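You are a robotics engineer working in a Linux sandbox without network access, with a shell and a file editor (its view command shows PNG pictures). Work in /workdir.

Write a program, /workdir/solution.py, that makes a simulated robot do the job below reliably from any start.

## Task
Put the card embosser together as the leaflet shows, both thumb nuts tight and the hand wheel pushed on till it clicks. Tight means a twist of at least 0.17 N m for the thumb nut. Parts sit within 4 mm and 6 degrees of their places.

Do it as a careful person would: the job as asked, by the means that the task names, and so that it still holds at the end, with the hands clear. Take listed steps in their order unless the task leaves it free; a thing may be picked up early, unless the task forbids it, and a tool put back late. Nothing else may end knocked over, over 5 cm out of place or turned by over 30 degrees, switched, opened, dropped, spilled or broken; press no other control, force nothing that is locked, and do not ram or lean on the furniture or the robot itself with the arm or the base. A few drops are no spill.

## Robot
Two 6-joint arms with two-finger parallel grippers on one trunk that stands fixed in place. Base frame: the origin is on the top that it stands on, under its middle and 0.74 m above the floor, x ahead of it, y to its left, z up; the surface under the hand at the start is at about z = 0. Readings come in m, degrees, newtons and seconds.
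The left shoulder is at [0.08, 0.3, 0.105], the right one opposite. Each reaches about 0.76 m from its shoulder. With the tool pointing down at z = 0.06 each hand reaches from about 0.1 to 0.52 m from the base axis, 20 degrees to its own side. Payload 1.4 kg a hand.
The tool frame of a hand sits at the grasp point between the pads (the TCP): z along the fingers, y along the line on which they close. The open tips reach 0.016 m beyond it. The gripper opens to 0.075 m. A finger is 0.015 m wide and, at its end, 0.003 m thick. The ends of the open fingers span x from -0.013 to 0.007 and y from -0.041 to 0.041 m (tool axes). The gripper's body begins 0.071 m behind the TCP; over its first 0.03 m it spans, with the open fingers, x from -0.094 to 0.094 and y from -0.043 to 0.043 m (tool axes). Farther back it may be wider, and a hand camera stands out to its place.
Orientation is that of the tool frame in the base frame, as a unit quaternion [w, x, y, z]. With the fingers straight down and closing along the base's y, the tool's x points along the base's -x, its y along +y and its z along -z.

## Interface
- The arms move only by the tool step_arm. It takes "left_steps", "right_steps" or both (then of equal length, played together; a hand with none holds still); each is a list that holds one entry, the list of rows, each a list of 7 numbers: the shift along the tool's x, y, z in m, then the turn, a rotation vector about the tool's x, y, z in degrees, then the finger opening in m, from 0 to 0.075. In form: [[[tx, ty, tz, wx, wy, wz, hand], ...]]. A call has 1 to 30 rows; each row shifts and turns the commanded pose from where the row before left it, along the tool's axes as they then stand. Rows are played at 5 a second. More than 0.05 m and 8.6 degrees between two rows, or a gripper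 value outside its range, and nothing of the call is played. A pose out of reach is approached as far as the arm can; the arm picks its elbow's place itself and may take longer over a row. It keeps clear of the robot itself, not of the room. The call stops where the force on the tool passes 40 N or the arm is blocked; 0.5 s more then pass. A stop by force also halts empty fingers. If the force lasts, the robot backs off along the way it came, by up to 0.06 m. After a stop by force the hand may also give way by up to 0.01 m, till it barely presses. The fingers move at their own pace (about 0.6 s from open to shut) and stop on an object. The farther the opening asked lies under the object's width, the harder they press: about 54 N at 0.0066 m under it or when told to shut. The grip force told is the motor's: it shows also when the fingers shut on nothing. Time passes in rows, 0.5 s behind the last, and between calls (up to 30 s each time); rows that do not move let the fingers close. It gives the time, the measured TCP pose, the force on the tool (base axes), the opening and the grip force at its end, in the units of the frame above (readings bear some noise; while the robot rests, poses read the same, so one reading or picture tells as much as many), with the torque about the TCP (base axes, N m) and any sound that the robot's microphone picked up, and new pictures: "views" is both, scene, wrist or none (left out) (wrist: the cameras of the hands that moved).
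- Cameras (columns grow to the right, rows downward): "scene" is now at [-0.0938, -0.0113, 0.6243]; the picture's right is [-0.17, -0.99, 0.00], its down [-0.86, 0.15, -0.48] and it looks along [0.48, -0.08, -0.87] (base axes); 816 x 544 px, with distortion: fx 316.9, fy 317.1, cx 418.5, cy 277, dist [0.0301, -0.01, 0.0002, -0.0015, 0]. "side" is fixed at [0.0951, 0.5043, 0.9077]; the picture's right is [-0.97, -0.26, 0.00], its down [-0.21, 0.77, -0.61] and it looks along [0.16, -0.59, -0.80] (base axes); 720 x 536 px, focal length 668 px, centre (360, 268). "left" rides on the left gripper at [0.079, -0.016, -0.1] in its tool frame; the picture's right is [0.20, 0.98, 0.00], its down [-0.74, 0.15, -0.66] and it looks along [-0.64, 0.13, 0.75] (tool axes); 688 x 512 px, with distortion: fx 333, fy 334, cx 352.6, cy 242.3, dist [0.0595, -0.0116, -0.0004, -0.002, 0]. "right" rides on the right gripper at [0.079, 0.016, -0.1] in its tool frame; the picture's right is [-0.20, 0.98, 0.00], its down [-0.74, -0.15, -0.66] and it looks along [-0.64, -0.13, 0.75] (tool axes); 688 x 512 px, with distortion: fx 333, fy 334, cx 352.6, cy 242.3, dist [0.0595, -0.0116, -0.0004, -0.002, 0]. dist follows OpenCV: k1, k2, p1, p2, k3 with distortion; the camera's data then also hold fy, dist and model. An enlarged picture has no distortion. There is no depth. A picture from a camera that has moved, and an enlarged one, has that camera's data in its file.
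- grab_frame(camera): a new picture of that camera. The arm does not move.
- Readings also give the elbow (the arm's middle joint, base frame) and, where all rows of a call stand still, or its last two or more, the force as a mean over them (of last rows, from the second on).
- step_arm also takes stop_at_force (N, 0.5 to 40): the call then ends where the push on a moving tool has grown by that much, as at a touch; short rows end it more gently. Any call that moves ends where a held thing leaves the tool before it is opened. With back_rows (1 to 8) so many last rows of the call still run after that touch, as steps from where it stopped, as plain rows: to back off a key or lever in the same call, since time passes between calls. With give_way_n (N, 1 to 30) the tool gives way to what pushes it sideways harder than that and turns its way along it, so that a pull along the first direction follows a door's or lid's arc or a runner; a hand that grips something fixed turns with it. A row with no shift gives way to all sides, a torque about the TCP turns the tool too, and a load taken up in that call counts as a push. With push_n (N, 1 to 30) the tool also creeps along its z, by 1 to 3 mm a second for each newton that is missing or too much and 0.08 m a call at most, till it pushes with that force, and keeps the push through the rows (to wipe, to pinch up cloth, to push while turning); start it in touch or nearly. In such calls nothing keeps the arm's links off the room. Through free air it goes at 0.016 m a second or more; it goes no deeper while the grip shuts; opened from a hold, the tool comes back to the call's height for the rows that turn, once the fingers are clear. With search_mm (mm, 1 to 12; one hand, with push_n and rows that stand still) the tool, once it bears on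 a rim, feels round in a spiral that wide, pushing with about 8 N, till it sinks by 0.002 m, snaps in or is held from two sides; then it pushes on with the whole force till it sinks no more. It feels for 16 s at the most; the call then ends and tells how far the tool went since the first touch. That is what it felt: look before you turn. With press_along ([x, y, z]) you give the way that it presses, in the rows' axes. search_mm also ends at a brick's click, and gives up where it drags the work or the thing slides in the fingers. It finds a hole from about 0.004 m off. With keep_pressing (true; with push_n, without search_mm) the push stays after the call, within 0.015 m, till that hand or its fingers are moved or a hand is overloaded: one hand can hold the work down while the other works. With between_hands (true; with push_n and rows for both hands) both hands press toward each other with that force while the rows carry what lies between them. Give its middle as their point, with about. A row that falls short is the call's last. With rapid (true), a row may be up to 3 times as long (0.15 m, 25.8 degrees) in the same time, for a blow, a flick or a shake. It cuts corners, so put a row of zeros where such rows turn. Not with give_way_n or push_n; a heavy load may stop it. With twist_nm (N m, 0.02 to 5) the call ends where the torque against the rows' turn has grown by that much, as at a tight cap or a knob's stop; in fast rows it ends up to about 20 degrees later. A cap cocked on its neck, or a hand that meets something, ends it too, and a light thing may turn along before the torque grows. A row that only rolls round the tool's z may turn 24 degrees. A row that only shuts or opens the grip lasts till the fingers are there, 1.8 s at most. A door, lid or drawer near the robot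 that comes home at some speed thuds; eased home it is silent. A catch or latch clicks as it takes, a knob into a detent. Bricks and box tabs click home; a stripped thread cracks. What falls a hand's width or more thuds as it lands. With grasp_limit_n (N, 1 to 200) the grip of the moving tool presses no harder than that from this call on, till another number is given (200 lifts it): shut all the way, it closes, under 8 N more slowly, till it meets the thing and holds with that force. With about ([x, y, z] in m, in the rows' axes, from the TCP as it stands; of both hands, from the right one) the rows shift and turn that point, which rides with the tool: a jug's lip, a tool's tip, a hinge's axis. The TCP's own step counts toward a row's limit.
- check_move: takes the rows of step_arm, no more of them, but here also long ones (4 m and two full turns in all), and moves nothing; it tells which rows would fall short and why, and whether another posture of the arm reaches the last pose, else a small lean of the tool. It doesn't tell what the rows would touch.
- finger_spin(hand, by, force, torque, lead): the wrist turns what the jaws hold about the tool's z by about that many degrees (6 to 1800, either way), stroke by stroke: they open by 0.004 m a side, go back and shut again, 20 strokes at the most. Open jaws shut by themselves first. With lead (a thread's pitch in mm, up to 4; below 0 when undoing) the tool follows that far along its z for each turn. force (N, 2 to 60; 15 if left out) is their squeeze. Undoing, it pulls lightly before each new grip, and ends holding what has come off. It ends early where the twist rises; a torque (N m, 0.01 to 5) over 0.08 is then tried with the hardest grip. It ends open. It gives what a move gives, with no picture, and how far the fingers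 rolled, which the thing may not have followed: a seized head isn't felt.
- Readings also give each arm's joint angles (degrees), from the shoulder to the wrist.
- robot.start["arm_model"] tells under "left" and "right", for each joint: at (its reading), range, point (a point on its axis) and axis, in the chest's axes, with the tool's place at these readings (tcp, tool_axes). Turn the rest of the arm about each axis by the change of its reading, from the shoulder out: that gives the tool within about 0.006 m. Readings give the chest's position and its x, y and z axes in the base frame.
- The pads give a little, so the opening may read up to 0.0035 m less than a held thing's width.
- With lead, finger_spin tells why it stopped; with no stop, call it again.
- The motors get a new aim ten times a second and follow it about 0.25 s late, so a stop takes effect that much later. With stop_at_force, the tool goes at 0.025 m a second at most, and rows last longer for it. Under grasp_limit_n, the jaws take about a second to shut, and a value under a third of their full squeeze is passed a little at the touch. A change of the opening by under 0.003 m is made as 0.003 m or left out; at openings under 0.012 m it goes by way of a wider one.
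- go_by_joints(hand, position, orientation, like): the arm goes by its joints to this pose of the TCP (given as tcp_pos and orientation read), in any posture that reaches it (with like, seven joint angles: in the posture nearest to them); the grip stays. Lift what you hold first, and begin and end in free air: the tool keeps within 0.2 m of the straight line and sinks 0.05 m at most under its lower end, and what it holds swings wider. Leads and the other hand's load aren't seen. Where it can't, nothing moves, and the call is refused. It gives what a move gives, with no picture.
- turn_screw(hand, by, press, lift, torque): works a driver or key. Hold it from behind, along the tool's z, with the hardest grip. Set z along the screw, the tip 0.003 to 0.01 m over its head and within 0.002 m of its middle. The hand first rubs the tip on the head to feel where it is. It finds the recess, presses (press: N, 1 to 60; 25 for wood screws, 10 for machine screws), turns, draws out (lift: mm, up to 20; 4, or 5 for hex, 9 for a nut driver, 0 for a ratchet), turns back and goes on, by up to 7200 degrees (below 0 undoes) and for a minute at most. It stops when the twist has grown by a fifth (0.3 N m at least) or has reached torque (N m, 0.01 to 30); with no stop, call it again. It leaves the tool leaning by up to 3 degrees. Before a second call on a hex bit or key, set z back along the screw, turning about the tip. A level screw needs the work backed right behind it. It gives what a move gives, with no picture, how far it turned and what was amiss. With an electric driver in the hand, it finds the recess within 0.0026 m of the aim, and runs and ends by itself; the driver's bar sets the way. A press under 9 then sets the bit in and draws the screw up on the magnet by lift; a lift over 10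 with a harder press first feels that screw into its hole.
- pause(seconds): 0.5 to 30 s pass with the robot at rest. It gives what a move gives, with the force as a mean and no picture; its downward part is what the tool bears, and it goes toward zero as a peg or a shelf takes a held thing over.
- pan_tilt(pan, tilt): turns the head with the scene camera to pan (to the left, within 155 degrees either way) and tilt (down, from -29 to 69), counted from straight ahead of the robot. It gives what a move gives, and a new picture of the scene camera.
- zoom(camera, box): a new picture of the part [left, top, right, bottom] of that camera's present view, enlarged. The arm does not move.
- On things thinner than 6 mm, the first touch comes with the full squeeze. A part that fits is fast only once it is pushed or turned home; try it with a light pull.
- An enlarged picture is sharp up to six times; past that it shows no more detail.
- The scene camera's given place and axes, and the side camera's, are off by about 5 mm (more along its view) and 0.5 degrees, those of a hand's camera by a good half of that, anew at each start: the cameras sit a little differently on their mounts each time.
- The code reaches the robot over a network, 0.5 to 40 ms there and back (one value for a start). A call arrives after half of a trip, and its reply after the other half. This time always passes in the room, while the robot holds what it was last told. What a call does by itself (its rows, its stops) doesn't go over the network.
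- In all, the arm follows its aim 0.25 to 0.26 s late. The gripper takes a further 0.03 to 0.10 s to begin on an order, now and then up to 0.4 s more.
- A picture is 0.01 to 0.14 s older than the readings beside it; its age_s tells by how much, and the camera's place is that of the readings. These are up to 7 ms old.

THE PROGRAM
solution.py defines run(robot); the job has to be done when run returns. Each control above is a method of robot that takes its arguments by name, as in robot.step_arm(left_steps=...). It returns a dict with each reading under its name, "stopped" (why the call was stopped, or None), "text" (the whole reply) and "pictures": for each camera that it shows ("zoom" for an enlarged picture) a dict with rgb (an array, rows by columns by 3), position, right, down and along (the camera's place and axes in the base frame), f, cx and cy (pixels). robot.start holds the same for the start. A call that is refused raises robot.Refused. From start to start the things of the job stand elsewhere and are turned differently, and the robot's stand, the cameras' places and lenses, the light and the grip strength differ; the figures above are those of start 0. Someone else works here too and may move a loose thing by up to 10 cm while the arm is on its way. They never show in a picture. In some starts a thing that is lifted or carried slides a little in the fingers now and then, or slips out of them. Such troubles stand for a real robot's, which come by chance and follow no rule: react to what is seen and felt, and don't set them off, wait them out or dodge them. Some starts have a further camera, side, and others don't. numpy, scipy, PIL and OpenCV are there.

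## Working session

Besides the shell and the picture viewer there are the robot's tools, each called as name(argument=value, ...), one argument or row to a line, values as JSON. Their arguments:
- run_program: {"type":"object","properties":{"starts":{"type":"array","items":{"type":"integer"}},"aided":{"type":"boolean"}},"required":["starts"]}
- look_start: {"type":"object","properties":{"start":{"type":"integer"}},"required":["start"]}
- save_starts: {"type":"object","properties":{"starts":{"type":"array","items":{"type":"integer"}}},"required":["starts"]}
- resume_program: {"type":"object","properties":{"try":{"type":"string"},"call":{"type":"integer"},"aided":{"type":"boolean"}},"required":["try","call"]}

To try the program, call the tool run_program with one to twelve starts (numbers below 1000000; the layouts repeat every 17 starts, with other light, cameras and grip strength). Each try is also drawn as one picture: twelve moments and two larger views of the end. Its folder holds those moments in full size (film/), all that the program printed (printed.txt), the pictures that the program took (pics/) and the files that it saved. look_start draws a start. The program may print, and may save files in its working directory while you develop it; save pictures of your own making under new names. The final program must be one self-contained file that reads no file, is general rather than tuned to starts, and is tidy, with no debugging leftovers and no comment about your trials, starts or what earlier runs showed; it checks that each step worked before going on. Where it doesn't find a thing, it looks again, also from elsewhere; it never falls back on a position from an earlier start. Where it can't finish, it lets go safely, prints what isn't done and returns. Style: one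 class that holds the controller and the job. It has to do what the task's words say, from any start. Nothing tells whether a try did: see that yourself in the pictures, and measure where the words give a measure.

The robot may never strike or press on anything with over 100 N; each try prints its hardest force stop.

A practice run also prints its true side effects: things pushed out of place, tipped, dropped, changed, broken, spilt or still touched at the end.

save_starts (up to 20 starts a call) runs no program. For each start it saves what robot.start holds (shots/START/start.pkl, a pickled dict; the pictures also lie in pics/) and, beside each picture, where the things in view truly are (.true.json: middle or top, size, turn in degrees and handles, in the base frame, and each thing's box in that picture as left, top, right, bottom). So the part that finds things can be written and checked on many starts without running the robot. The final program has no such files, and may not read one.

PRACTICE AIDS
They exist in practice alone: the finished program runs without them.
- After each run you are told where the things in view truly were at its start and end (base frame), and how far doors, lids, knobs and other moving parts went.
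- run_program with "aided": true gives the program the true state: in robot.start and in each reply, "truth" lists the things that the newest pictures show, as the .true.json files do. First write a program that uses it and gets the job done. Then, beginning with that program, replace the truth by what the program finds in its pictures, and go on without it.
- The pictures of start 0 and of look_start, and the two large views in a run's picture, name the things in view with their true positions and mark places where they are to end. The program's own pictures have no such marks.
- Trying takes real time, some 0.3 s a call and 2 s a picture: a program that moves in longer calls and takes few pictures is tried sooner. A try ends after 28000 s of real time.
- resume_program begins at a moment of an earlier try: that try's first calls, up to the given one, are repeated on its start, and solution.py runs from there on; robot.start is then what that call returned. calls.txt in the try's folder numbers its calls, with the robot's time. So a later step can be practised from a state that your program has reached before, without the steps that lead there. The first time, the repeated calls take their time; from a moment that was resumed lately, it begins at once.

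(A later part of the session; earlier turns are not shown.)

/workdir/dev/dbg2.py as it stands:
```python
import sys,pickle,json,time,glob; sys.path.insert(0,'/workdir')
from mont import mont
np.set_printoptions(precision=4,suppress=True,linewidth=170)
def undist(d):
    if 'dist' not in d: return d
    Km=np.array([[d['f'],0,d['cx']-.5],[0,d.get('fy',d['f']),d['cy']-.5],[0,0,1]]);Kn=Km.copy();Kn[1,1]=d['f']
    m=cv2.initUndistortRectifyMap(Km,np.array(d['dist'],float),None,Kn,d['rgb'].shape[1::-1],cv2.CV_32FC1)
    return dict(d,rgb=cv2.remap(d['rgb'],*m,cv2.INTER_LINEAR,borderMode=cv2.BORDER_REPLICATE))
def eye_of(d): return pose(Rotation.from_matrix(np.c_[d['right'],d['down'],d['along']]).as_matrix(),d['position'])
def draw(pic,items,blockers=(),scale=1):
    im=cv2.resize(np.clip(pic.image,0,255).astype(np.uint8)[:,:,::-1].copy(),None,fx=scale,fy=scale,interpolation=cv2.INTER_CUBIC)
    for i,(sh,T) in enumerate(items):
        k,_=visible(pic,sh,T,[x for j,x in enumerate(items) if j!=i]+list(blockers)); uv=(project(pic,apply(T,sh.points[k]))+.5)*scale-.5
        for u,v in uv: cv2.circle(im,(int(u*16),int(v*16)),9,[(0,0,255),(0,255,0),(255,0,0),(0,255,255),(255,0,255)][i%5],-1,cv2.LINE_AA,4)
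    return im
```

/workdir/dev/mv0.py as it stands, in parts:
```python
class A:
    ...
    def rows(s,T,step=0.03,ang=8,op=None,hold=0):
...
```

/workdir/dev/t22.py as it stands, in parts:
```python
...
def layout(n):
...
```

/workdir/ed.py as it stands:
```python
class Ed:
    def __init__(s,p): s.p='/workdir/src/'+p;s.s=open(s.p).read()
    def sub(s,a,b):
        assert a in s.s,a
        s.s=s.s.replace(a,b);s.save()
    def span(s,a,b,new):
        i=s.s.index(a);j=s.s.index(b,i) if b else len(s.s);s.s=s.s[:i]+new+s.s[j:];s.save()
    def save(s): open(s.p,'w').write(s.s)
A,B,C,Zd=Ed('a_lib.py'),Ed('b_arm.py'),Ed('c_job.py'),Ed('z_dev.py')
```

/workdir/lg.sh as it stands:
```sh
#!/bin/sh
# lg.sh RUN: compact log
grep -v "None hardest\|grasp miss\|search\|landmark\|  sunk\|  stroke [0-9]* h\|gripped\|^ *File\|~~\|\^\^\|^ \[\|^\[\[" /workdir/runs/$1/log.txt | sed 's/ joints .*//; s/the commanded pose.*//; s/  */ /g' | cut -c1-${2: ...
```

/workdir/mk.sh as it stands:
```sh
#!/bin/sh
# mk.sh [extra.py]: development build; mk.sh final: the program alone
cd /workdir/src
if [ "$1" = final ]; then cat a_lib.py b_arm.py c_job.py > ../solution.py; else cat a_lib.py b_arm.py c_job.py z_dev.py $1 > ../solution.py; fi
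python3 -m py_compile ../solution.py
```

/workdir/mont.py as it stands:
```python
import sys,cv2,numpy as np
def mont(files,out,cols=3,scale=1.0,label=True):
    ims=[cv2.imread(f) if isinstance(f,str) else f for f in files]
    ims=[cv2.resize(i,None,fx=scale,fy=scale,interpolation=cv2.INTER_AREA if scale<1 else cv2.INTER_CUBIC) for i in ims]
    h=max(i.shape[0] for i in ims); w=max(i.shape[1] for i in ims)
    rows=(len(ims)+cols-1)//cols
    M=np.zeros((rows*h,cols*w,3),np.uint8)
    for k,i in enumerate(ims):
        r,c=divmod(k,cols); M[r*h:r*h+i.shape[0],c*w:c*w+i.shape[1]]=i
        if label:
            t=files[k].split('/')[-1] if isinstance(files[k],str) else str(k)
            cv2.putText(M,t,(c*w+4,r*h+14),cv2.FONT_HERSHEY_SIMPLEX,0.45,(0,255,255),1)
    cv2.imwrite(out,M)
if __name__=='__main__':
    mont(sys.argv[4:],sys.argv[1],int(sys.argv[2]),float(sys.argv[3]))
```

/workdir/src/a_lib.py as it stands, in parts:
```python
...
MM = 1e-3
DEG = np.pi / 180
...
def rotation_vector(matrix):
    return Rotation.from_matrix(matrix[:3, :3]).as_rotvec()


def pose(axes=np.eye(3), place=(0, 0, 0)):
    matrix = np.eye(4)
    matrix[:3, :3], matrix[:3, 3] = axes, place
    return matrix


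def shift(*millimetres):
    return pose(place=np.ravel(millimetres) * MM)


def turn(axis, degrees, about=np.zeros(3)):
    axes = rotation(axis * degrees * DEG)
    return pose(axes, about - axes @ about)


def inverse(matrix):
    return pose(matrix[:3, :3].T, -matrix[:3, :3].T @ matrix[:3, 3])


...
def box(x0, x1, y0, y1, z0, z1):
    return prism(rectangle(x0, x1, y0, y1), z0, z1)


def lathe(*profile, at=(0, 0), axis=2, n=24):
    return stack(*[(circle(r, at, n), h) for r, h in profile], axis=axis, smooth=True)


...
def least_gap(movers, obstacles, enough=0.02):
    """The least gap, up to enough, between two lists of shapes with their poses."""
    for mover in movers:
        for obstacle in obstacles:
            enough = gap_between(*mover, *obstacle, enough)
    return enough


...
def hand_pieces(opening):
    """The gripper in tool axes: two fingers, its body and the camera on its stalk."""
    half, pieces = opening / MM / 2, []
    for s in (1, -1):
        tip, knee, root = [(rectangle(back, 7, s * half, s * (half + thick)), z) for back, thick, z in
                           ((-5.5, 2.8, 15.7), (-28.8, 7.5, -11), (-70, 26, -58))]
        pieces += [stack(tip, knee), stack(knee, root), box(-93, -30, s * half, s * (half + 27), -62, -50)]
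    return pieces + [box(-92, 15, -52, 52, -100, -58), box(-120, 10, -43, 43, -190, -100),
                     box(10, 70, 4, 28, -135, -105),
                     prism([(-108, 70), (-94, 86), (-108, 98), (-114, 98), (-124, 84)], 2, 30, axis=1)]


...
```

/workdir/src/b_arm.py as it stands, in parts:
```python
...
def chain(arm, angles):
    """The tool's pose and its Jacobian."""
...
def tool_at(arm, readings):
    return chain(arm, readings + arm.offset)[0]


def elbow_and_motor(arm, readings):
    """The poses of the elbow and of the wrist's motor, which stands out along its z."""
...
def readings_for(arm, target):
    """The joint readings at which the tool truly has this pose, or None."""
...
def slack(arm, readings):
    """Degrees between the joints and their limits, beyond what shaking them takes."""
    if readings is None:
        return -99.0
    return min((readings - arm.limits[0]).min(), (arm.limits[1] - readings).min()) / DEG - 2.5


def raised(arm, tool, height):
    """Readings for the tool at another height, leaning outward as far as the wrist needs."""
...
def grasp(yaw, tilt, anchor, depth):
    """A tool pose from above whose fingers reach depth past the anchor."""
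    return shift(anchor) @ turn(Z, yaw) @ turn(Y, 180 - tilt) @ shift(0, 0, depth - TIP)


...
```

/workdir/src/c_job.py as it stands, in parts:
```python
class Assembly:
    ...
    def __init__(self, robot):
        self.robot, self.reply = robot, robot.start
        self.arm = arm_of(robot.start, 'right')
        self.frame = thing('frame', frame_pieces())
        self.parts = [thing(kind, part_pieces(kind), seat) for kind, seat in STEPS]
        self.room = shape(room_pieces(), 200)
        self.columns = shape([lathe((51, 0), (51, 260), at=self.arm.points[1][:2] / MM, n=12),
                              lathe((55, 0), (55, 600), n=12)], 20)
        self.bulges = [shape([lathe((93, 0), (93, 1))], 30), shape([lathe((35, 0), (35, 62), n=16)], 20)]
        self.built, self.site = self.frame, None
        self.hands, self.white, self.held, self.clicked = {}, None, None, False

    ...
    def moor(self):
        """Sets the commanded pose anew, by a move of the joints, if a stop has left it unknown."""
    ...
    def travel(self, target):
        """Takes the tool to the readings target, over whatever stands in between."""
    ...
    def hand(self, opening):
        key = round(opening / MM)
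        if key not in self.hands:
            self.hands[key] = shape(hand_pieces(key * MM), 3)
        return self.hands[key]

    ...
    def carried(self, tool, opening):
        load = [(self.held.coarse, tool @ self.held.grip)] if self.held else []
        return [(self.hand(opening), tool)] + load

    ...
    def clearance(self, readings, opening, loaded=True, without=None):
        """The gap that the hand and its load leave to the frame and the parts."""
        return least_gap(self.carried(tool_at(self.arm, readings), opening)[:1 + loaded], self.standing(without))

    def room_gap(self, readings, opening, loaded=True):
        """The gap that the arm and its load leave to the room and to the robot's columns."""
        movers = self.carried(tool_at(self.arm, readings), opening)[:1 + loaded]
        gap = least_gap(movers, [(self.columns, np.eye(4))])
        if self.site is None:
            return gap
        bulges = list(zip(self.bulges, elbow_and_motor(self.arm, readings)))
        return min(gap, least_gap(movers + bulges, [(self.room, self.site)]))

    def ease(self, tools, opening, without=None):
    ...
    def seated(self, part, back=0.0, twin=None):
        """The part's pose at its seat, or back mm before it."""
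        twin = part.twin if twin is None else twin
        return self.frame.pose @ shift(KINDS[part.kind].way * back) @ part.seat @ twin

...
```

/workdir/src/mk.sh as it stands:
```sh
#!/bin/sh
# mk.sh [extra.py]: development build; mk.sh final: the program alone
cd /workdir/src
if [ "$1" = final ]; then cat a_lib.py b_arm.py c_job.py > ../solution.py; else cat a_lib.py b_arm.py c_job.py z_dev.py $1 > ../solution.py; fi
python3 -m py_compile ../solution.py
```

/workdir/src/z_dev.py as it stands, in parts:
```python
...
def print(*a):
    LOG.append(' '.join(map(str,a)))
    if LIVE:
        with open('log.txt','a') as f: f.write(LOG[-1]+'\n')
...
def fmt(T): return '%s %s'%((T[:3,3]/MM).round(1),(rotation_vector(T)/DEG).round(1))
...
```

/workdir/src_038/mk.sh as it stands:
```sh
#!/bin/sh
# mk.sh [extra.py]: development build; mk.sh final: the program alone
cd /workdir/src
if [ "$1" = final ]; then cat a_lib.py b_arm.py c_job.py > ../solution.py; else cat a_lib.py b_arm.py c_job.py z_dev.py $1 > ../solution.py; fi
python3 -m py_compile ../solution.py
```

```bash
cd /workdir/dev && cat > t48.py <<'E'
exec(open('t22.py').read().split("if __name__")[0])
j=layout(int(sys.argv[1]))
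for p in j.parts[:5]: p.lay=p.pose;p.twin=np.eye(4);p.pose=j.seated(p);p.fitted=p.seat
for p in j.parts[5:7]:
 print(fmt(p.pose))
 for yaw,tilts in ((0,(-30,-25,-20,-15)),(90,(-20,-10,0,10,20)),(-90,(-20,-10,0,10,20))):
  for tilt in tilts:
    g=grasp(yaw,tilt,(0,8*(yaw!=0),14),4)
    rs=[readings_for(j.arm,shift(0,0,up)@p.pose@g) for up in (0,14,30)]
    h=[(j.hand(.038),tool_at(j.arm,r)) for r in rs]
    print(yaw,tilt,'slack %.1f'%min(slack(j.arm,r) for r in rs),'col %.1f'%(least_gap(h,[(j.columns,np.eye(4))])/MM),'room %.1f'%(min(j.room_gap(r,.038) for r in rs)/MM),'things %.1f'%(min(j.clearance(r,.038,False,p) for r in rs)/MM),(rs[0]/DEG).round())
E
python3 t48.py 2
```

```text
[ 188. -355.    6.] [0. 0. 7.]
0 -30 slack 8.0 col 20.0 room 13.8 things -16.5 [ -9.  14. 124.  71.  98. -14.]
0 -25 slack 10.4 col 19.8 room 14.1 things -9.6 [-10.   9. 127.  68.  97. -15.]
0 -20 slack 12.7 col 8.6 room 8.6 things -7.5 [-11.   4. 130.  65.  96. -17.]
0 -15 slack 15.0 col 2.5 room 2.5 things -2.0 [-12.  -1. 132.  63.  95. -18.]
90 -20 slack 16.2 col -3.2 room -3.2 things 7.4 [ 25. -27. 153.  61. 109. -71.]
90 -10 slack 15.5 col -3.2 room -3.2 things 7.4 [ 13. -32. 151.  62. 100. -84.]
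90 0 slack 13.9 col -3.2 room -3.2 things 7.8 [ -2. -33. 149.  64.  90. -99.]
90 10 slack 2.7 col -3.2 room -20.0 things 10.9 [ -16.  -30.  147.   67.   81. -113.]
90 20 slack -10.4 col -3.2 room -36.6 things 13.8 [ -27.  -22.  143.   71.   74. -126.]
-90 -20 slack 14.8 col 20.0 room -96.2 things 14.3 [-47.  -3. 137.  63.  78.  34.]
-90 -10 slack 17.4 col 20.0 room -65.6 things 16.8 [-42. -13. 140.  60.  83.  41.]
-90 0 slack 19.3 col 13.7 room -28.2 things 19.7 [-34. -22. 144.  58.  90.  49.]
-90 10 slack 20.1 col 4.4 room -2.2 things 17.9 [-25. -30. 147.  58.  98.  58.]
-90 20 slack 19.4 col -2.3 room -2.3 things 14.1 [-13. -34. 149.  59. 109.  69.]
[ 182. -311.    6.] [0. 0. 7.]
0 -30 slack 7.6 col 20.0 room 13.8 things 4.3 [  1.  13. 126.  71.  93.  -5.]
0 -25 slack 9.9 col 9.6 room 9.6 things 10.1 [  1.   8. 129.  68.  93.  -6.]
0 -20 slack 12.1 col -2.7 room -2.7 things 10.0 [  0.   2. 132.  66.  92.  -6.]
0 -15 slack 14.2 col -15.1 room -15.1 things 10.0 [ -0.  -3. 135.  64.  92.  -7.]
90 -20 slack 14.7 col -3.6 room -3.6 things 20.0 [ 42. -19. 149.  62. 106. -53.]
90 -10 slack 14.8 col -3.8 room -4.4 things 20.0 [ 32. -28. 149.  63.  99. -64.]
90 0 slack 14.1 col -3.8 room -3.8 things 20.0 [ 19. -33. 149.  64.  90. -78.]
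90 10 slack 12.1 col -3.8 room -3.8 things 20.0 [  4. -34. 148.  66.  80. -93.]
90 20 slack 7.1 col -3.8 room -3.8 things 20.0 [ -10.  -30.  147.   69.   71. -108.]
-90 -20 slack 14.7 col 3.7 room -45.0 things 8.2 [-38. -12. 144.  62.  76.  43.]
-90 -10 slack 15.7 col -1.0 room -12.2 things 12.3 [-31. -22. 146.  62.  82.  52.]
-90 0 slack 16.0 col -3.8 room -3.8 things 20.0 [-20. -29. 148.  62.  90.  63.]
-90 10 slack 15.0 col -3.8 room -3.8 things 20.0 [ -7. -34. 148.  63. 100.  76.]
-90 20 slack 12.3 col -3.8 room -3.8 things 20.0 [  8. -34. 149.  66. 110.  91.]
```

```bash
cd /workdir && cat > dev/x6.py <<'E'
def main(job):
    job.moor();job.site=None
    job.arm.opening=.038
    job.travel(raised(job.arm,shift(260,-300,0)@turn(Y,180),.14))
    for yaw,tilt,y in ((0,-20,-311),(0,-15,-355),(0,0,-300),(90,-10,-303),(90,0,-303),(90,0,-347),(90,-10,-347),(90,10,-250),(-90,0,-303),(-90,10,-347),(-90,0,-250)):
      for up in (0,40):
        out=[]
        for x in range(230,150,-5):
            T=shift(x,y,4+up)@grasp(yaw,tilt,(0,0,14),4);r=readings_for(job.arm,T)
            if r is None: break
            aim=job.arm.aim;rows=[]
            for q in list(np.linspace(job.arm.goal,r,7)[1:]):
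                s=inverse(aim)@tool_at(job.arm,q);aim=tool_at(job.arm,q);rows.append([*s[:3,3].tolist(),*(rotation_vector(s)/DEG).tolist(),.038])
            t=job.robot.r.check_move(right_steps=[rows])['text']
            g=job.room_gap(r,.038)/MM
            if 'short' in t and 'row 6' in t or 'rows' in t and 'short by' in t: print(yaw,tilt,y,up,'x',x,'gap %.1f'%g,t[:200].replace('\n',' '));break
        else: print(yaw,tilt,y,up,'none','%.1f'%g,t[:100])
E
./mk.sh /workdir/dev/x6.py
```

```text
(no output)
```

run_program(
  starts=[2],
)

```text
start 2: the program ran to its end; ended at 7 s after 301 calls; force stops 0; side effects: none; picture: runs/041_start2/film.png
truly, at the start (base frame, m): rubber roller middle [0.351, -0.272, 0.022], turned -173.0 degrees; fluted roller middle [0.415, -0.273, 0.022], turned -173.0 degrees; bearing block middle [0.229, -0.305, 0.016], turned -83.0 degrees; pressure block middle [0.182, -0.311, 0.015], turned -83.0 degrees; bearing block middle [0.235, -0.349, 0.016], turned -83.0 degrees; pressure block middle [0.188, -0.355, 0.015], turned -83.0 degrees; bridge plate middle [0.28, -0.246, 0.018], turned -83.0 degrees; feed table middle [0.187, -0.228, 0.03], turned -83.0 degrees; thumb nut middle [0.243, -0.395, 0.013], turned -83.0 degrees; thumb nut middle [0.193, -0.401, 0.013], turned -83.0 degrees; hand wheel middle [0.296, -0.373, 0.032], turned 7.0 degrees; parts board middle [0.303, -0.283, 0.007], turned -83.0 degrees; leaflet middle [0.584, -0.22, 0.133], turned -90.0 degrees; tie ribbon middle [0.314, 0.155, 0.001]; leaflet middle [0.584, 0.21, 0.133], turned -90.0 degrees; leaflet middle [0.584, 0.64, 0.133], turned -90.0 degrees
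truly, at the end (base frame, m): rubber roller middle [0.351, -0.272, 0.022], turned -173.0 degrees; fluted roller middle [0.415, -0.273, 0.022], turned -173.0 degrees; bearing block middle [0.229, -0.305, 0.016], turned -83.0 degrees; pressure block middle [0.182, -0.311, 0.015], turned -83.0 degrees; bearing block middle [0.235, -0.349, 0.016], turned -83.0 degrees; pressure block middle [0.188, -0.355, 0.015], turned -83.0 degrees; bridge plate middle [0.28, -0.246, 0.018], turned -83.0 degrees; feed table middle [0.187, -0.228, 0.03], turned -83.0 degrees; thumb nut middle [0.243, -0.395, 0.013], turned -83.0 degrees; thumb nut middle [0.193, -0.401, 0.013], turned -83.0 degrees; hand wheel middle [0.296, -0.373, 0.032], turned 7.0 degrees; parts board middle [0.303, -0.283, 0.007], turned -83.0 degrees; tie ribbon middle [0.314, 0.155, 0.001]; leaflet middle [0.584, 0.21, 0.133], turned -90.0 degrees; leaflet middle [0.584, -0.22, 0.133], turned -90.0 degrees; leaflet middle [0.584, 0.64, 0.133], turned -90.0 degrees
== call 2 t 3 real 20 end unfitted ['feed table', 'rubber roller']
```

```bash
cd /workdir && cut -c1-190 runs/041_start2/log.txt
```

```text
  moored [ 0.06  0.03  0.01 -0.01  0.02 -0.01]
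0 -20 -311 0 x 175 gap -7.6 right hand would fall short: row 6 (row 6: the arm would meet the robot's body; short by 0.004 m and 1.0 degrees; no clear posture reaches the last pose from here
0 -20 -311 40 x 155 gap -26.9 right hand would fall short: row 6 (row 6: the arm would meet the robot's body; short by 0.005 m and 1.0 degrees; no clear posture reaches the last pose from he
0 -15 -355 0 x 175 gap -10.0 right hand would fall short: row 6 (row 6: the arm would meet the robot's body; short by 0.005 m and 1.0 degrees; no clear posture reaches the last pose from her
0 -15 -355 40 none -22.8 every row is in reach
0 0 -300 0 x 215 gap -14.1 right hand would fall short: row 6 (row 6: the arm would meet the robot's body; short by 0.008 m and 0.0 degrees; no clear posture reaches the last pose from here;
0 0 -300 40 x 190 gap -38.3 right hand would fall short: row 6 (row 6: the arm would meet the robot's body; short by 0.005 m and 0.0 degrees; no clear posture reaches the last pose from here
90 -10 -303 0 x 165 gap -18.4 right hand would fall short: row 6 (row 6: the arm would meet the robot's body; short by 0.008 m and 5.0 degrees; no clear posture reaches the last pose from he
90 -10 -303 40 x 160 gap -23.2 right hand would fall short: row 6 (row 6: the arm would meet the robot's body; short by 0.003 m and 3.0 degrees; no clear posture reaches the last pose from h
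90 0 -303 0 x 170 gap -14.1 right hand would fall short: row 6 (row 6: the arm would meet the robot's body; short by 0.004 m and 2.0 degrees; no clear posture reaches the last pose from here
90 0 -303 40 x 160 gap -22.9 right hand would fall short: row 6 (row 6: the arm would meet the robot's body; short by 0.006 m and 4.0 degrees; no clear posture reaches the last pose from her
90 0 -347 0 x 170 gap -14.1 right hand would fall short: row 6 (row 6: the arm would meet the robot's body; short by 0.005 m and 3.0 degrees; no clear posture reaches the last pose from here
90 0 -347 40 x 160 gap -23.1 right hand would fall short: row 6 (row 6: the arm would meet the robot's body; short by 0.006 m and 4.0 degrees; no clear posture reaches the last pose from her
90 -10 -347 0 x 165 gap -18.4 right hand would fall short: row 6 (row 6: the arm would meet the robot's body; short by 0.01 m and 6.0 degrees; no clear posture reaches the last pose from her
90 -10 -347 40 x 165 gap -18.4 right hand would fall short: row 6 (row 6: the arm would meet the robot's body; short by 0.004 m and 3.0 degrees; no clear posture reaches the last pose from h
90 10 -250 0 x 160 gap -19.1 right hand would fall short: row 6 (row 6: the arm would meet the robot's body; short by 0.011 m and 6.0 degrees; no clear posture reaches the last pose from her
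90 10 -250 40 x 155 gap -22.8 right hand would fall short: row 6 (row 6: the arm would meet the robot's body; short by 0.005 m and 3.0 degrees; no clear posture reaches the last pose from he
-90 0 -303 0 x 170 gap -13.3 right hand would fall short: row 6 (row 6: the arm would meet the robot's body; short by 0.007 m and 4.0 degrees; no clear posture reaches the last pose from her
-90 0 -303 40 x 160 gap -23.0 right hand would fall short: row 6 (row 6: the arm would meet the robot's body; short by 0.009 m and 7.0 degrees; no clear posture reaches the last pose from he
-90 10 -347 0 x 165 gap -15.0 right hand would fall short: row 6 (row 6: the arm would meet the robot's body; short by 0.004 m and 2.0 degrees; no clear posture reaches the last pose from he
-90 10 -347 40 x 155 gap -24.6 right hand would fall short: row 6 (row 6: the arm would meet the robot's body; short by 0.006 m and 4.0 degrees; no clear posture reaches the last pose from h
-90 0 -250 0 x 170 gap -14.1 right hand would fall short: row 6 (row 6: the arm would meet the robot's body; short by 0.005 m and 3.0 degrees; no clear posture reaches the last pose from her
-90 0 -250 40 x 160 gap -23.0 right hand would fall short: row 6 (row 6: the arm would meet the robot's body; short by 0.005 m and 4.0 degrees; no clear posture reaches the last pose from he
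== call 2 t 3 real 20 end
```

```bash
cd /workdir && python3 - <<'E'
from ed import *
A.sub("box(-92, 15, -52, 52, -100, -58)","box(-94, 15, -46, 46, -100, -58)")
C.sub("lathe((51, 0), (51, 260)","lathe((49, 0), (49, 260)")
C.sub('''        movers = self.carried(tool_at(self.arm, readings), opening)[:1 + loaded]
        gap = least_gap(movers, [(self.columns, np.eye(4))])
        if self.site is None:
            return gap
        bulges = list(zip(self.bulges, elbow_and_motor(self.arm, readings)))
        return min(gap, least_gap(movers + bulges, [(self.room, self.site)]))
''','''        gap = least_gap(self.carried(chain(self.arm, readings)[0], opening)[:1 + loaded], [(self.columns, np.eye(4))])
        if self.site is None:
            return gap
        movers = self.carried(tool_at(self.arm, readings), opening)[:1 + loaded]
        movers += zip(self.bulges, elbow_and_motor(self.arm, readings))
        return min(gap, least_gap(movers, [(self.room, self.site)]))
''')
E
./mk.sh && cd dev && (python3 t22.py 2 5 > /tmp/a.txt 2>&1 & python3 t22.py 13 14 > /tmp/b.txt 2>&1; wait); cat /tmp/a.txt /tmp/b.txt | sed 's/fee 4.0 rub 3..//; s/flu 4.0//; s/bri 4.0//'
```

```text
2 S fee 3.9 rub 3.7 bea 3.9 bea -0.5>2.4  pre -8.8>0.0 pre -0.5>2.2  thu 3.3 (-0,-10) thu 3.2 (-0,-25) han 2.3 (90,-10) 12s
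5 S  bea 2.1 bea -4.2>2.3  pre -11.2>2.6 pre -3.6>2.2  thu 3.7 (-0,5) thu 2.9 (-0,25) han 2.3 (90,-10) 7s
13 S  bea 3.6 bea -4.5>2.3  pre 2.6 pre -2.7>2.2  thu 3.8 (-0,10) thu 3.4 (-0,20) han 2.3 (90,-10) 6s
14 S  bea 3.9 bea -0.5>2.3  pre -9.9>2.6 pre -0.5>2.2  thu 3.3 (-0,-10) thu 3.2 (-0,-25) han 1.2 (90,-13) 9s
```

run_program(
  starts=[19,22,30,31,28,23],
)

```text
start 19: the program ran to its end; ended at 923 s after 468 calls; force stops 7, the hardest at 63 N; side effects: none; picture: runs/042_start19/film.png
truly, at the start (base frame, m): rubber roller middle [0.351, -0.272, 0.022], turned -173.0 degrees; fluted roller middle [0.415, -0.273, 0.022], turned -173.0 degrees; bearing block middle [0.229, -0.305, 0.016], turned -83.0 degrees; pressure block middle [0.182, -0.311, 0.015], turned -83.0 degrees; bearing block middle [0.235, -0.349, 0.016], turned -83.0 degrees; pressure block middle [0.188, -0.355, 0.015], turned -83.0 degrees; bridge plate middle [0.28, -0.246, 0.018], turned -83.0 degrees; feed table middle [0.187, -0.228, 0.03], turned -83.0 degrees; thumb nut middle [0.243, -0.395, 0.013], turned -83.0 degrees; thumb nut middle [0.193, -0.401, 0.013], turned -83.0 degrees; hand wheel middle [0.296, -0.373, 0.032], turned 7.0 degrees; parts board middle [0.303, -0.283, 0.007], turned -83.0 degrees; leaflet middle [0.584, -0.22, 0.133], turned -90.0 degrees; tie ribbon middle [0.314, 0.155, 0.001]; leaflet middle [0.584, 0.21, 0.133], turned -90.0 degrees; leaflet middle [0.584, 0.64, 0.133], turned -90.0 degrees
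truly, at the end (base frame, m): rubber roller middle [0.33, -0.006, 0.046], turned 0.0 degrees; fluted roller middle [0.33, -0.014, 0.078], turned -180.0 degrees; bearing block middle [0.33, 0.045, 0.062], turned 90.0 degrees; pressure block middle [0.33, 0.045, 0.093], turned -90.0 degrees; bearing block middle [0.33, -0.075, 0.062], turned -90.0 degrees; pressure block middle [0.33, -0.075, 0.093], turned 90.0 degrees; bridge plate middle [0.329, -0.014, 0.106], turned -90.0 degrees; feed table middle [0.276, -0.015, 0.038], turned -90.0 degrees; thumb nut middle [0.243, -0.395, 0.013], turned -82.0 degrees; thumb nut middle [0.314, -0.059, 0.122], turned 173.0 degrees; hand wheel middle [0.296, -0.373, 0.032], turned 7.0 degrees; tie ribbon middle [0.314, 0.155, 0.001]; leaflet middle [0.584, 0.21, 0.133], turned -90.0 degrees; parts board middle [0.303, -0.283, 0.007], turned -83.0 degrees; leaflet middle [0.584, -0.22, 0.133], turned -90.0 degrees; leaflet middle [0.584, 0.64, 0.133], turned -90.0 degrees
EXC RuntimeError("the thumb nut can't be fitted")
== call 468 t 923 real 503 end unfitted ['thumb nut', 'thumb nut']

start 22: the program ran to its end; ended at 1871 s after 695 calls; force stops 0; side effects: none; picture: runs/042_start22/film.png
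truly, at the start (base frame, m): rubber roller middle [0.361, -0.277, 0.022], turned 178.0 degrees; fluted roller middle [0.424, -0.288, 0.022], turned 178.0 degrees; bearing block middle [0.236, -0.29, 0.016], turned -92.0 degrees; pressure block middle [0.189, -0.288, 0.015], turned -92.0 degrees; bearing block middle [0.234, -0.335, 0.016], turned -92.0 degrees; pressure block middle [0.188, -0.333, 0.015], turned -92.0 degrees; bridge plate middle [0.295, -0.24, 0.018], turned -92.0 degrees; feed table middle [0.206, -0.207, 0.03], turned -92.0 degrees; thumb nut middle [0.235, -0.381, 0.013], turned -92.0 degrees; thumb nut middle [0.185, -0.379, 0.013], turned -92.0 degrees; hand wheel middle [0.292, -0.368, 0.032], turned -2.0 degrees; parts board middle [0.312, -0.28, 0.007], turned -92.0 degrees; leaflet middle [0.584, -0.22, 0.133], turned -90.0 degrees; tie ribbon middle [0.314, 0.155, 0.001]; leaflet middle [0.584, 0.21, 0.133], turned -90.0 degrees; leaflet middle [0.584, 0.64, 0.133], turned -90.0 degrees
truly, at the end (base frame, m): rubber roller middle [0.33, -0.006, 0.046], turned 0.0 degrees; fluted roller middle [0.33, -0.013, 0.078], turned -180.0 degrees; bearing block middle [0.33, -0.075, 0.062], turned -90.0 degrees; pressure block middle [0.33, -0.075, 0.093], turned -90.0 degrees; bearing block middle [0.33, 0.045, 0.062], turned -90.0 degrees; pressure block middle [0.33, 0.045, 0.093], turned -90.0 degrees; bridge plate middle [0.331, -0.015, 0.106], turned -90.0 degrees; feed table middle [0.276, -0.015, 0.038], turned -90.0 degrees; thumb nut middle [0.313, -0.075, 0.117], turned -127.0 degrees; thumb nut middle [0.347, 0.045, 0.117], turned -21.0 degrees; hand wheel middle [0.291, -0.368, 0.032], turned -2.0 degrees; parts board middle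 [0.312, -0.28, 0.007], turned -92.0 degrees; tie ribbon middle [0.314, 0.155, 0.001]; leaflet middle [0.584, 0.21, 0.133], turned -90.0 degrees; leaflet middle [0.584, -0.22, 0.133], turned -90.0 degrees; leaflet middle [0.584, 0.64, 0.133], turned -90.0 degrees
EXC RuntimeError("the hand wheel can't be fitted")
== call 695 t 1871 real 825 end unfitted ['hand wheel']

start 30: the program ran to its end; ended at 1791 s after 693 calls; force stops 0; side effects: none; picture: runs/042_start30/film.png
truly, at the start (base frame, m): rubber roller middle [0.371, -0.221, 0.022], turned -179.0 degrees; fluted roller middle [0.434, -0.23, 0.022], turned -179.0 degrees; bearing block middle [0.246, -0.239, 0.016], turned -89.0 degrees; pressure block middle [0.199, -0.24, 0.015], turned -89.0 degrees; bearing block middle [0.247, -0.284, 0.016], turned -89.0 degrees; pressure block middle [0.2, -0.285, 0.015], turned -89.0 degrees; bridge plate middle [0.304, -0.187, 0.018], turned -89.0 degrees; feed table middle [0.213, -0.158, 0.03], turned -89.0 degrees; thumb nut middle [0.249, -0.33, 0.013], turned -89.0 degrees; thumb nut middle [0.199, -0.331, 0.013], turned -89.0 degrees; hand wheel middle [0.305, -0.315, 0.032], turned 1.0 degrees; parts board middle [0.322, -0.226, 0.007], turned -89.0 degrees; leaflet middle [0.584, -0.22, 0.133], turned -90.0 degrees; tie ribbon middle [0.314, 0.155, 0.001]; leaflet middle [0.584, 0.21, 0.133], turned -90.0 degrees; leaflet middle [0.584, 0.64, 0.133], turned -90.0 degrees
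truly, at the end (base frame, m): rubber roller middle [0.33, -0.006, 0.046], turned 0.0 degrees; fluted roller middle [0.33, -0.017, 0.078], turned -180.0 degrees; bearing block middle [0.33, -0.075, 0.062], turned -90.0 degrees; pressure block middle [0.33, -0.075, 0.093], turned -90.0 degrees; bearing block middle [0.33, 0.045, 0.062], turned -90.0 degrees; pressure block middle [0.33, 0.045, 0.093], turned -90.0 degrees; bridge plate middle [0.33, -0.015, 0.106], turned -90.0 degrees; feed table middle [0.276, -0.015, 0.038], turned -90.0 degrees; thumb nut middle [0.313, -0.075, 0.117], turned -111.0 degrees; thumb nut middle [0.347, 0.045, 0.117], turned -144.0 degrees; hand wheel middle [0.33, 0.066, 0.046], turned -180.0 degrees; tie ribbon middle [0.314, 0.155, 0.001]; leaflet middle [0.584, 0.21, 0.133], turned -90.0 degrees; parts board middle [0.322, -0.226, 0.007], turned -89.0 degrees; leaflet middle [0.584, -0.22, 0.133], turned -90.0 degrees; leaflet middle [0.584, 0.64, 0.133], turned -90.0 degrees
== call 693 t 1792 real 845 end unfitted []

start 31: the program ran to its end; ended at 515 s after 288 calls; force stops 56, the hardest at 72 N; side effects: none; picture: runs/042_start31/film.png
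truly, at the start (base frame, m): rubber roller middle [0.37, -0.283, 0.022], turned -179.0 degrees; fluted roller middle [0.433, -0.291, 0.022], turned -179.0 degrees; bearing block middle [0.245, -0.303, 0.016], turned -89.0 degrees; pressure block middle [0.198, -0.304, 0.015], turned -89.0 degrees; bearing block middle [0.246, -0.348, 0.016], turned -89.0 degrees; pressure block middle [0.199, -0.349, 0.015], turned -89.0 degrees; bridge plate middle [0.302, -0.249, 0.018], turned -89.0 degrees; feed table middle [0.211, -0.222, 0.03], turned -89.0 degrees; thumb nut middle [0.249, -0.394, 0.013], turned -89.0 degrees; thumb nut middle [0.199, -0.395, 0.013], turned -89.0 degrees; hand wheel middle [0.305, -0.377, 0.032], turned 1.0 degrees; parts board middle [0.321, -0.289, 0.007], turned -89.0 degrees; leaflet middle [0.584, -0.22, 0.133], turned -90.0 degrees; tie ribbon middle [0.314, 0.155, 0.001]; leaflet middle [0.584, 0.21, 0.133], turned -90.0 degrees; leaflet middle [0.584, 0.64, 0.133], turned -90.0 degrees
truly, at the end (base frame, m): rubber roller middle [0.33, -0.006, 0.046], turned 0.0 degrees; fluted roller middle [0.33, -0.016, 0.078], turned -180.0 degrees; bearing block middle [0.33, 0.045, 0.062], turned -90.0 degrees; pressure block middle [0.198, -0.304, 0.015], turned -89.0 degrees; bearing block middle [0.33, -0.075, 0.062], turned -90.0 degrees; pressure block middle [0.199, -0.349, 0.015], turned -89.0 degrees; bridge plate middle [0.302, -0.249, 0.018], turned -89.0 degrees; feed table middle [0.276, -0.015, 0.038], turned -90.0 degrees; thumb nut middle [0.249, -0.394, 0.013], turned -89.0 degrees; thumb nut middle [0.199, -0.395, 0.013], turned -89.0 degrees; hand wheel middle [0.305, -0.377, 0.032], turned 1.0 degrees; parts board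 middle [0.321, -0.289, 0.007], turned -89.0 degrees; tie ribbon middle [0.314, 0.155, 0.001]; leaflet middle [0.584, 0.21, 0.133], turned -90.0 degrees; leaflet middle [0.584, -0.22, 0.133], turned -90.0 degrees; leaflet middle [0.584, 0.64, 0.133], turned -90.0 degrees
EXC RuntimeError("the pressure block can't be fitted")
== call 288 t 515 real 313 end unfitted ['pressure block', 'pressure block']

start 28: the program ran to its end; ended at 1849 s after 724 calls; force stops 0; side effects: none; picture: runs/042_start28/film.png
truly, at the start (base frame, m): rubber roller middle [0.383, -0.305, 0.022], turned 171.0 degrees; fluted roller middle [0.443, -0.325, 0.022], turned 171.0 degrees; bearing block middle [0.257, -0.301, 0.016], turned -99.0 degrees; pressure block middle [0.21, -0.294, 0.015], turned -99.0 degrees; bearing block middle [0.249, -0.346, 0.016], turned -99.0 degrees; pressure block middle [0.203, -0.338, 0.015], turned -99.0 degrees; bridge plate middle [0.322, -0.26, 0.018], turned -99.0 degrees; feed table middle [0.238, -0.215, 0.03], turned -99.0 degrees; thumb nut middle [0.244, -0.391, 0.013], turned -99.0 degrees; thumb nut middle [0.194, -0.383, 0.013], turned -99.0 degrees; hand wheel middle [0.301, -0.386, 0.032], turned -9.0 degrees; parts board middle [0.333, -0.302, 0.007], turned -99.0 degrees; tie ribbon middle [0.364, 0.105, 0.001]; leaflet middle [0.634, -0.27, 0.133], turned -90.0 degrees; leaflet middle [0.634, 0.16, 0.133], turned -90.0 degrees; leaflet middle [0.634, 0.59, 0.133], turned -90.0 degrees
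truly, at the end (base frame, m): rubber roller middle [0.38, -0.056, 0.046], turned 0.0 degrees; fluted roller middle [0.38, -0.064, 0.078], turned 180.0 degrees; bearing block middle [0.38, -0.125, 0.062], turned -90.0 degrees; pressure block middle [0.38, -0.125, 0.093], turned 90.0 degrees; bearing block middle [0.38, -0.005, 0.062], turned -90.0 degrees; pressure block middle [0.38, -0.005, 0.093], turned -90.0 degrees; bridge plate middle [0.381, -0.065, 0.106], turned -90.0 degrees; feed table middle [0.326, -0.065, 0.038], turned -90.0 degrees; thumb nut middle [0.363, -0.125, 0.117], turned -126.0 degrees; thumb nut middle [0.397, -0.005, 0.117], turned -127.0 degrees; hand wheel middle [0.38, 0.016, 0.046], turned -180.0 degrees; tie ribbon middle [0.364, 0.105, 0.001]; leaflet middle [0.634, 0.16, 0.133], turned -90.0 degrees; parts board middle [0.333, -0.302, 0.007], turned -99.0 degrees; leaflet middle [0.634, -0.27, 0.133], turned -90.0 degrees; leaflet middle [0.634, 0.59, 0.133], turned -90.0 degrees
== call 724 t 1849 real 867 end unfitted []

start 23: the program ran to its end; ended at 603 s after 266 calls; force stops 0; side effects: none; picture: runs/042_start23/film.png
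truly, at the start (base frame, m): rubber roller middle [0.409, -0.317, 0.022], turned 175.0 degrees; fluted roller middle [0.471, -0.332, 0.022], turned 175.0 degrees; bearing block middle [0.283, -0.322, 0.016], turned -95.0 degrees; pressure block middle [0.236, -0.318, 0.015], turned -95.0 degrees; bearing block middle [0.279, -0.367, 0.016], turned -95.0 degrees; pressure block middle [0.232, -0.363, 0.015], turned -95.0 degrees; bridge plate middle [0.346, -0.276, 0.018], turned -95.0 degrees; feed table middle [0.259, -0.237, 0.03], turned -95.0 degrees; thumb nut middle [0.277, -0.413, 0.013], turned -95.0 degrees; thumb nut middle [0.227, -0.408, 0.013], turned -95.0 degrees; hand wheel middle [0.334, -0.403, 0.032], turned -5.0 degrees; parts board middle [0.36, -0.317, 0.007], turned -95.0 degrees; tie ribbon middle [0.364, 0.105, 0.001]; leaflet middle [0.634, -0.27, 0.133], turned -90.0 degrees; leaflet middle [0.634, 0.16, 0.133], turned -90.0 degrees; leaflet middle [0.634, 0.59, 0.133], turned -90.0 degrees
truly, at the end (base frame, m): rubber roller middle [0.38, -0.056, 0.046], turned 0.0 degrees; fluted roller middle [0.38, -0.067, 0.078], turned -180.0 degrees; bearing block middle [0.38, -0.125, 0.062], turned -90.0 degrees; pressure block middle [0.38, -0.125, 0.093], turned -90.0 degrees; bearing block middle [0.38, -0.005, 0.062], turned -90.0 degrees; pressure block middle [0.38, -0.005, 0.093], turned -90.0 degrees; bridge plate middle [0.484, -0.113, 0.004], turned -115.0 degrees; feed table middle [0.326, -0.065, 0.038], turned -90.0 degrees; thumb nut middle [0.277, -0.413, 0.013], turned -95.0 degrees; thumb nut middle [0.227, -0.408, 0.013], turned -95.0 degrees; hand wheel middle [0.334, -0.403, 0.032], turned -5.0 degrees; parts board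 middle [0.36, -0.317, 0.007], turned -95.0 degrees; tie ribbon middle [0.364, 0.105, 0.001]; leaflet middle [0.634, 0.16, 0.133], turned -90.0 degrees; leaflet middle [0.634, -0.27, 0.133], turned -90.0 degrees; leaflet middle [0.634, 0.59, 0.133], turned -90.0 degrees
EXC RuntimeError("the bridge plate can't be fitted")
== call 266 t 603 real 362 end unfitted ['bridge plate', 'thumb nut']
```

```bash
cd /workdir && ./lg.sh 042_start23 200 | sed -n '/bridge plate/,$p' | head -24; echo ------; ./lg.sh 042_start22 200| sed -n '/hand wheel/,$p' | head -14;  echo ------; ./lg.sh 042_start31 230| sed -n '/pressure block/,$p' | head -14; echo ------; ./lg.sh 042_start19 200 | sed -n '/thumb nut/,$p' | head -60
```

```text
== call 225 t 508 real 300 bridge plate
 plan bridge plate ease 4.0 [-0. -1.7 13.6] [ 7.9 -7.9 89.8] [ 333.9 -280.3 11.8] [-0.8 -0.4 -5.6]
 see 237 frame NONE
 line up 240 height 2.5 off [-1.06 0.28 0.75]
 line up 242 height 4.0 off [-0.48 1.77 0.34]
 line up 244 height 2.8 off [-0.54 1.1 0.26]
 line up 246 height 0.6 off [-1.97 1.95 0.17]
 line up 248 height 3.1 off [-0.66 -0.77 0.93]
 see 250 frame NONE
 seen in 4.8
 down 13.3 [-1.3, -0.6, 3.2]
 see 255 bridge plate NONE
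 placed 255 None
 see 257 bridge plate NONE
 placed 257 None
== call 257 t 586 real 337 bridge plate
 plan bridge plate ease -23.1 [-0. -2.5 13.4] [ 11.8 -11.8 89.4] [ 534.7 -306.7 15.1] [ 0.1 -2.3 0.8]
 stage -23.1 ('[-0. -2.5 13.4] [ 11.8 -11.8 89.4]', '[ 225.4 -102.1 9. ] [ 0. 0. -0.3]')
TROUBLE the bridge plate is out of reach
== call 266 t 603 real 356 trouble
== call 266 t 603 real 356 bridge plate
 plan bridge plate ease -23.1 [-0. -2.5 13.4] [ 11.8 -11.8 89.4] [ 534.7 -306.7 15.1] [ 0.1 -2.3 0.8]
 stage -23.1 ('[-0. -2.5 13.4] [ 11.8 -11.8 89.4]', '[ 225.4 -102.1 9. ] [ 0. 0. -0.3]')
TROUBLE the bridge plate is out of reach
------
== call 591 t 1592 real 713 hand wheel
 plan hand wheel ease 2.3 [0. 4.3 7.6] [-7.9 7.9 89.8] [ 292.1 -368.8 30.5] [-0.2 -0. -1.6]
== call 604 t 1632 real 727 hand wheel
 plan hand wheel ease 2.3 [0. 4.3 7.6] [-7.9 7.9 89.8] [ 293.4 -370.5 30.4] [-0.3 -0.1 -1.7]
== call 617 t 1666 real 741 hand wheel
 plan hand wheel ease 2.3 [0. 4.3 7.6] [-7.9 7.9 89.8] [ 293.3 -370.2 30.2] [-0.2 0.6 -1.6]
== call 630 t 1700 real 755 hand wheel
 plan hand wheel ease 2.3 [0. 4.3 7.6] [-7.9 7.9 89.8] [ 293.6 -370.3 30.3] [-0.3 0.7 -1.6]
== call 643 t 1734 real 770 hand wheel
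 plan hand wheel ease 2.3 [0. 4.3 7.6] [-7.9 7.9 89.8] [ 293.6 -370.3 30.1] [-0.2 0.9 -1.6]
== call 656 t 1768 real 783 hand wheel
 plan hand wheel ease 2.3 [0. 4.3 7.6] [-7.9 7.9 89.8] [ 293.3 -370.3 30.1] [-0.3 0.9 -1.6]
== call 669 t 1803 real 797 hand wheel
 plan hand wheel ease 2.3 [0. 4.3 7.6] [-7.9 7.9 89.8] [ 293.4 -370.2 30.3] [-0.3 0.5 -1.6]
------
== call 177 t 396 real 244 pressure block
 plan pressure block ease -10.4 [ 1. 0. 25.7] [0. 5. 0.] [ 201.7 -355.8 4. ] [-0.4 0.4 0.4]
 stage 2.6 ('[-0. 8. 25.7] [ 0. -0. 90.]', '[191.9 -54.4 -0. ] [ 0. 0. -0.4]')
 ! 178 step_arm stopped in row 18 (right hand): the force on the tool passed its limit at 47 N (the readings are from after the stop); 
 ! 180 step_arm stopped in row 7 (right hand): the force on the tool passed its limit at 50 N (the readings are from after the stop); 
 ! 181 step_arm stopped in row 6 (right hand): the force on the tool passed its limit at 50 N (the readings are from after the stop); 
 ! 183 step_arm stopped in row 3 (right hand): the force on the tool passed its limit at 57 N (the readings are from after the stop); 
 ! 185 step_arm stopped in row 4 (right hand): the force on the tool passed its limit at 51 N (the readings are from after the stop); 
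 ! 187 step_arm stopped in row 4 (right hand): the force on the tool passed its limit at 47 N (the readings are from after the stop); 
 ! 189 step_arm stopped in row 4 (right hand): the force on the tool passed its limit at 54 N (the readings are from after the stop); 
== call 190 t 413 real 253 pressure block
 plan pressure block ease -10.1 [ 1. 0. 25.7] [0. 5. 0.] [ 201.6 -355.6 4.6] [-0.3 0.6 0.9]
 stage 2.6 ('[-0. 8. 25.7] [ 0. -0. 90.]', '[191.9 -54.4 -0. ] [ 0. 0. -0.4]')
 moored [-0.27 0.87 1.15 -1.57 -3.24 -1.1 ]
------
== call 304 t 662 real 368 thumb nut
 plan thumb nut ease 3.1 [ 1. 0. 21.2] [0. 5. 0.] [ 198.5 -404.3 5.1] [0.1 0.6 0.1]
 stud 322 0.91 0.82 [ 0.1 0.1 -0. ] [0. 0. 0.]
 gauge -3.7 aside 8.6
 gauge -3.9 aside 8.7
 gauge -3.0 aside 9.2
 line up 350 height 3.4 off [-0.59 -0.25 -0.16]
 line up 353 height 4.5 off [ 0.1 0.16 -0.15]
 seen in 3.5
 down 8.3 [-0.4, -0.4, 2.0]
 see 361 thumb nut NONE
 placed 361 None
 see 363 thumb nut NONE
 placed 363 None
== call 363 t 772 real 429 thumb nut
TROUBLE the thumb nut isn't to be found
== call 378 t 793 real 439 trouble
== call 378 t 793 real 439 thumb nut
TROUBLE the thumb nut isn't to be found
== call 393 t 815 real 449 trouble
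== call 393 t 815 real 449 thumb nut
TROUBLE the thumb nut isn't to be found
== call 408 t 836 real 459 trouble
== call 408 t 836 real 459 thumb nut
TROUBLE the thumb nut isn't to be found
== call 423 t 858 real 470 trouble
== call 423 t 858 real 470 thumb nut
TROUBLE the thumb nut isn't to be found
== call 438 t 880 real 481 trouble
== call 438 t 880 real 481 thumb nut
TROUBLE the thumb nut isn't to be found
== call 453 t 901 real 492 trouble
== call 453 t 901 real 492 thumb nut
TROUBLE the thumb nut isn't to be found
== call 468 t 923 real 503 trouble
Traceback (most recent call last):
RuntimeError: the thumb nut can't be fitted

== call 468 t 923 real 503 end
```

```bash
cd /workdir && grep -A7 "== call 591" runs/042_start22/log.txt; grep "^  !" runs/042_start19/log.txt | cut -c1-200; grep "offset" runs/042*/log.txt; ls runs/042_start23/o2[3-5]*.jpg runs/042_start19/o3[1-6]*.jpg | tr '\n' ' '; python3 mont.py v/a.png 3 0.62 runs/042_start23/o{227,230,237,240,248,250,255,257}.jpg
```

```text
== call 591 t 1592 real 713 hand wheel
  plan hand wheel ease 2.3 [0.  4.3 7.6] [-7.9  7.9 89.8] [ 292.1 -368.8   30.5] [-0.2 -0.  -1.6]
  grasp miss [ -3.2    6.46 -17.96] [ 5.33  0.81 -0.97]
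  grasp miss [ -4.71   2.87 -10.46] [ 3.83  1.07 -1.12]
  grasp miss [-5.43  2.18 -8.97] [ 3.5   1.15 -1.03]
  grasp miss [-4.1   3.15 -7.82] [ 3.95  0.62 -1.37]
== call 604 t 1632 real 727 hand wheel
  plan hand wheel ease 2.3 [0.  4.3 7.6] [-7.9  7.9 89.8] [ 293.4 -370.5   30.4] [-0.3 -0.1 -1.7]
  ! 169 step_arm stopped in row 18 (right hand): the force on the tool passed its limit at 48 N (the readings are from after the stop); the commanded pose is now the measured one stopped in row 18 (ri
  ! 171 step_arm stopped in row 5 (right hand): the force on the tool passed its limit at 58 N (the readings are from after the stop); the commanded pose is now the measured one stopped in row 5 (righ
  ! 172 step_arm stopped in row 5 (right hand): the force on the tool passed its limit at 51 N (the readings are from after the stop); the commanded pose is now the measured one stopped in row 5 (righ
  ! 174 step_arm stopped in row 3 (right hand): the force on the tool passed its limit at 48 N (the readings are from after the stop); the commanded pose is now the measured one stopped in row 3 (righ
  ! 176 step_arm stopped in row 4 (right hand): the force on the tool passed its limit at 63 N (the readings are from after the stop); the commanded pose is now the measured one stopped in row 4 (righ
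  ! 178 step_arm stopped in row 4 (right hand): the force on the tool passed its limit at 48 N (the readings are from after the stop); the commanded pose is now the measured one stopped in row 4 (righ
  ! 180 step_arm stopped in row 3 (right hand): the force on the tool passed its limit at 50 N (the readings are from after the stop); the commanded pose is now the measured one stopped in row 3 (righ
runs/042_start19/log.txt:offset [ 0.    0.3  -0.43 -1.18  2.01  0.68] mount [-0.5 -1.4 -2.2] [-0.  -0.  -0.1] frame [339.2 -17.7  -0.1] [ 0.   0.  -0.1]
runs/042_start22/log.txt:offset [ 0.    0.53 -0.37 -0.06  1.08  2.96] mount [ 0.5 -0.3 -0.2] [0.1 0.1 0.2] frame [334.2 -14.5  -0. ] [0.  0.  0.3]
runs/042_start23/log.txt:offset [ 0.    0.34  0.54  2.72  1.64 -1.  ] mount [0.4 0.1 3.7] [ 0.  -0.  -0.1] frame [370.5 -67.8  -0. ] [ 0.   0.  -0.3]
runs/042_start28/log.txt:offset [-0.    0.62  0.49  3.92  0.3  -2.06] mount [ 2.8 -4.9 -2.1] [ 0.  0. -0.] frame [363.9 -64.7  -0.3] [0.  0.  0.1]
runs/042_start30/log.txt:offset [-0.    0.45 -0.52 -1.22  2.13 -2.44] mount [-1.2  0.3 -5.3] [0.  0.  0.1] frame [341.1 -20.3  -0. ] [ 0.   0.  -0.3]
runs/042_start31/log.txt:offset [-0.    0.37 -0.32 -0.75  2.21 -1.84] mount [-1.  -2.1 -0.7] [ 0. -0. -0.] frame [337.1 -20.4  -0. ] [ 0.   0.  -0.4]
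runs/042_start19/o311.jpg runs/042_start19/o313.jpg runs/042_start19/o315.jpg runs/042_start19/o320.jpg runs/042_start19/o321.jpg runs/042_start19/o322.jpg runs/042_start19/o328.jpg runs/042_start19/o329.jpg runs/042_start19/o336.jpg runs/042_start19/o337.jpg runs/042_start19/o344.jpg runs/042_start19/o345.jpg runs/042_start19/o349.jpg runs/042_start19/o350.jpg runs/042_start19/o352.jpg runs/042_start19/o353.jpg runs/042_start19/o355.jpg runs/042_start19/o356.jpg runs/042_start19/o361.jpg runs/042_start19/o363.jpg runs/042_start19/o366.jpg runs/042_start19/o368.jpg runs/042_start23/o230.jpg runs/042_start23/o232.jpg runs/042_start23/o237.jpg runs/042_start23/o240.jpg runs/042_start23/o242.jpg runs/042_start23/o244.jpg runs/042_start23/o246.jpg runs/042_start23/o248.jpg runs/042_start23/o250.jpg runs/042_start23/o255.jpg runs/042_start23/o257.jpg 
```

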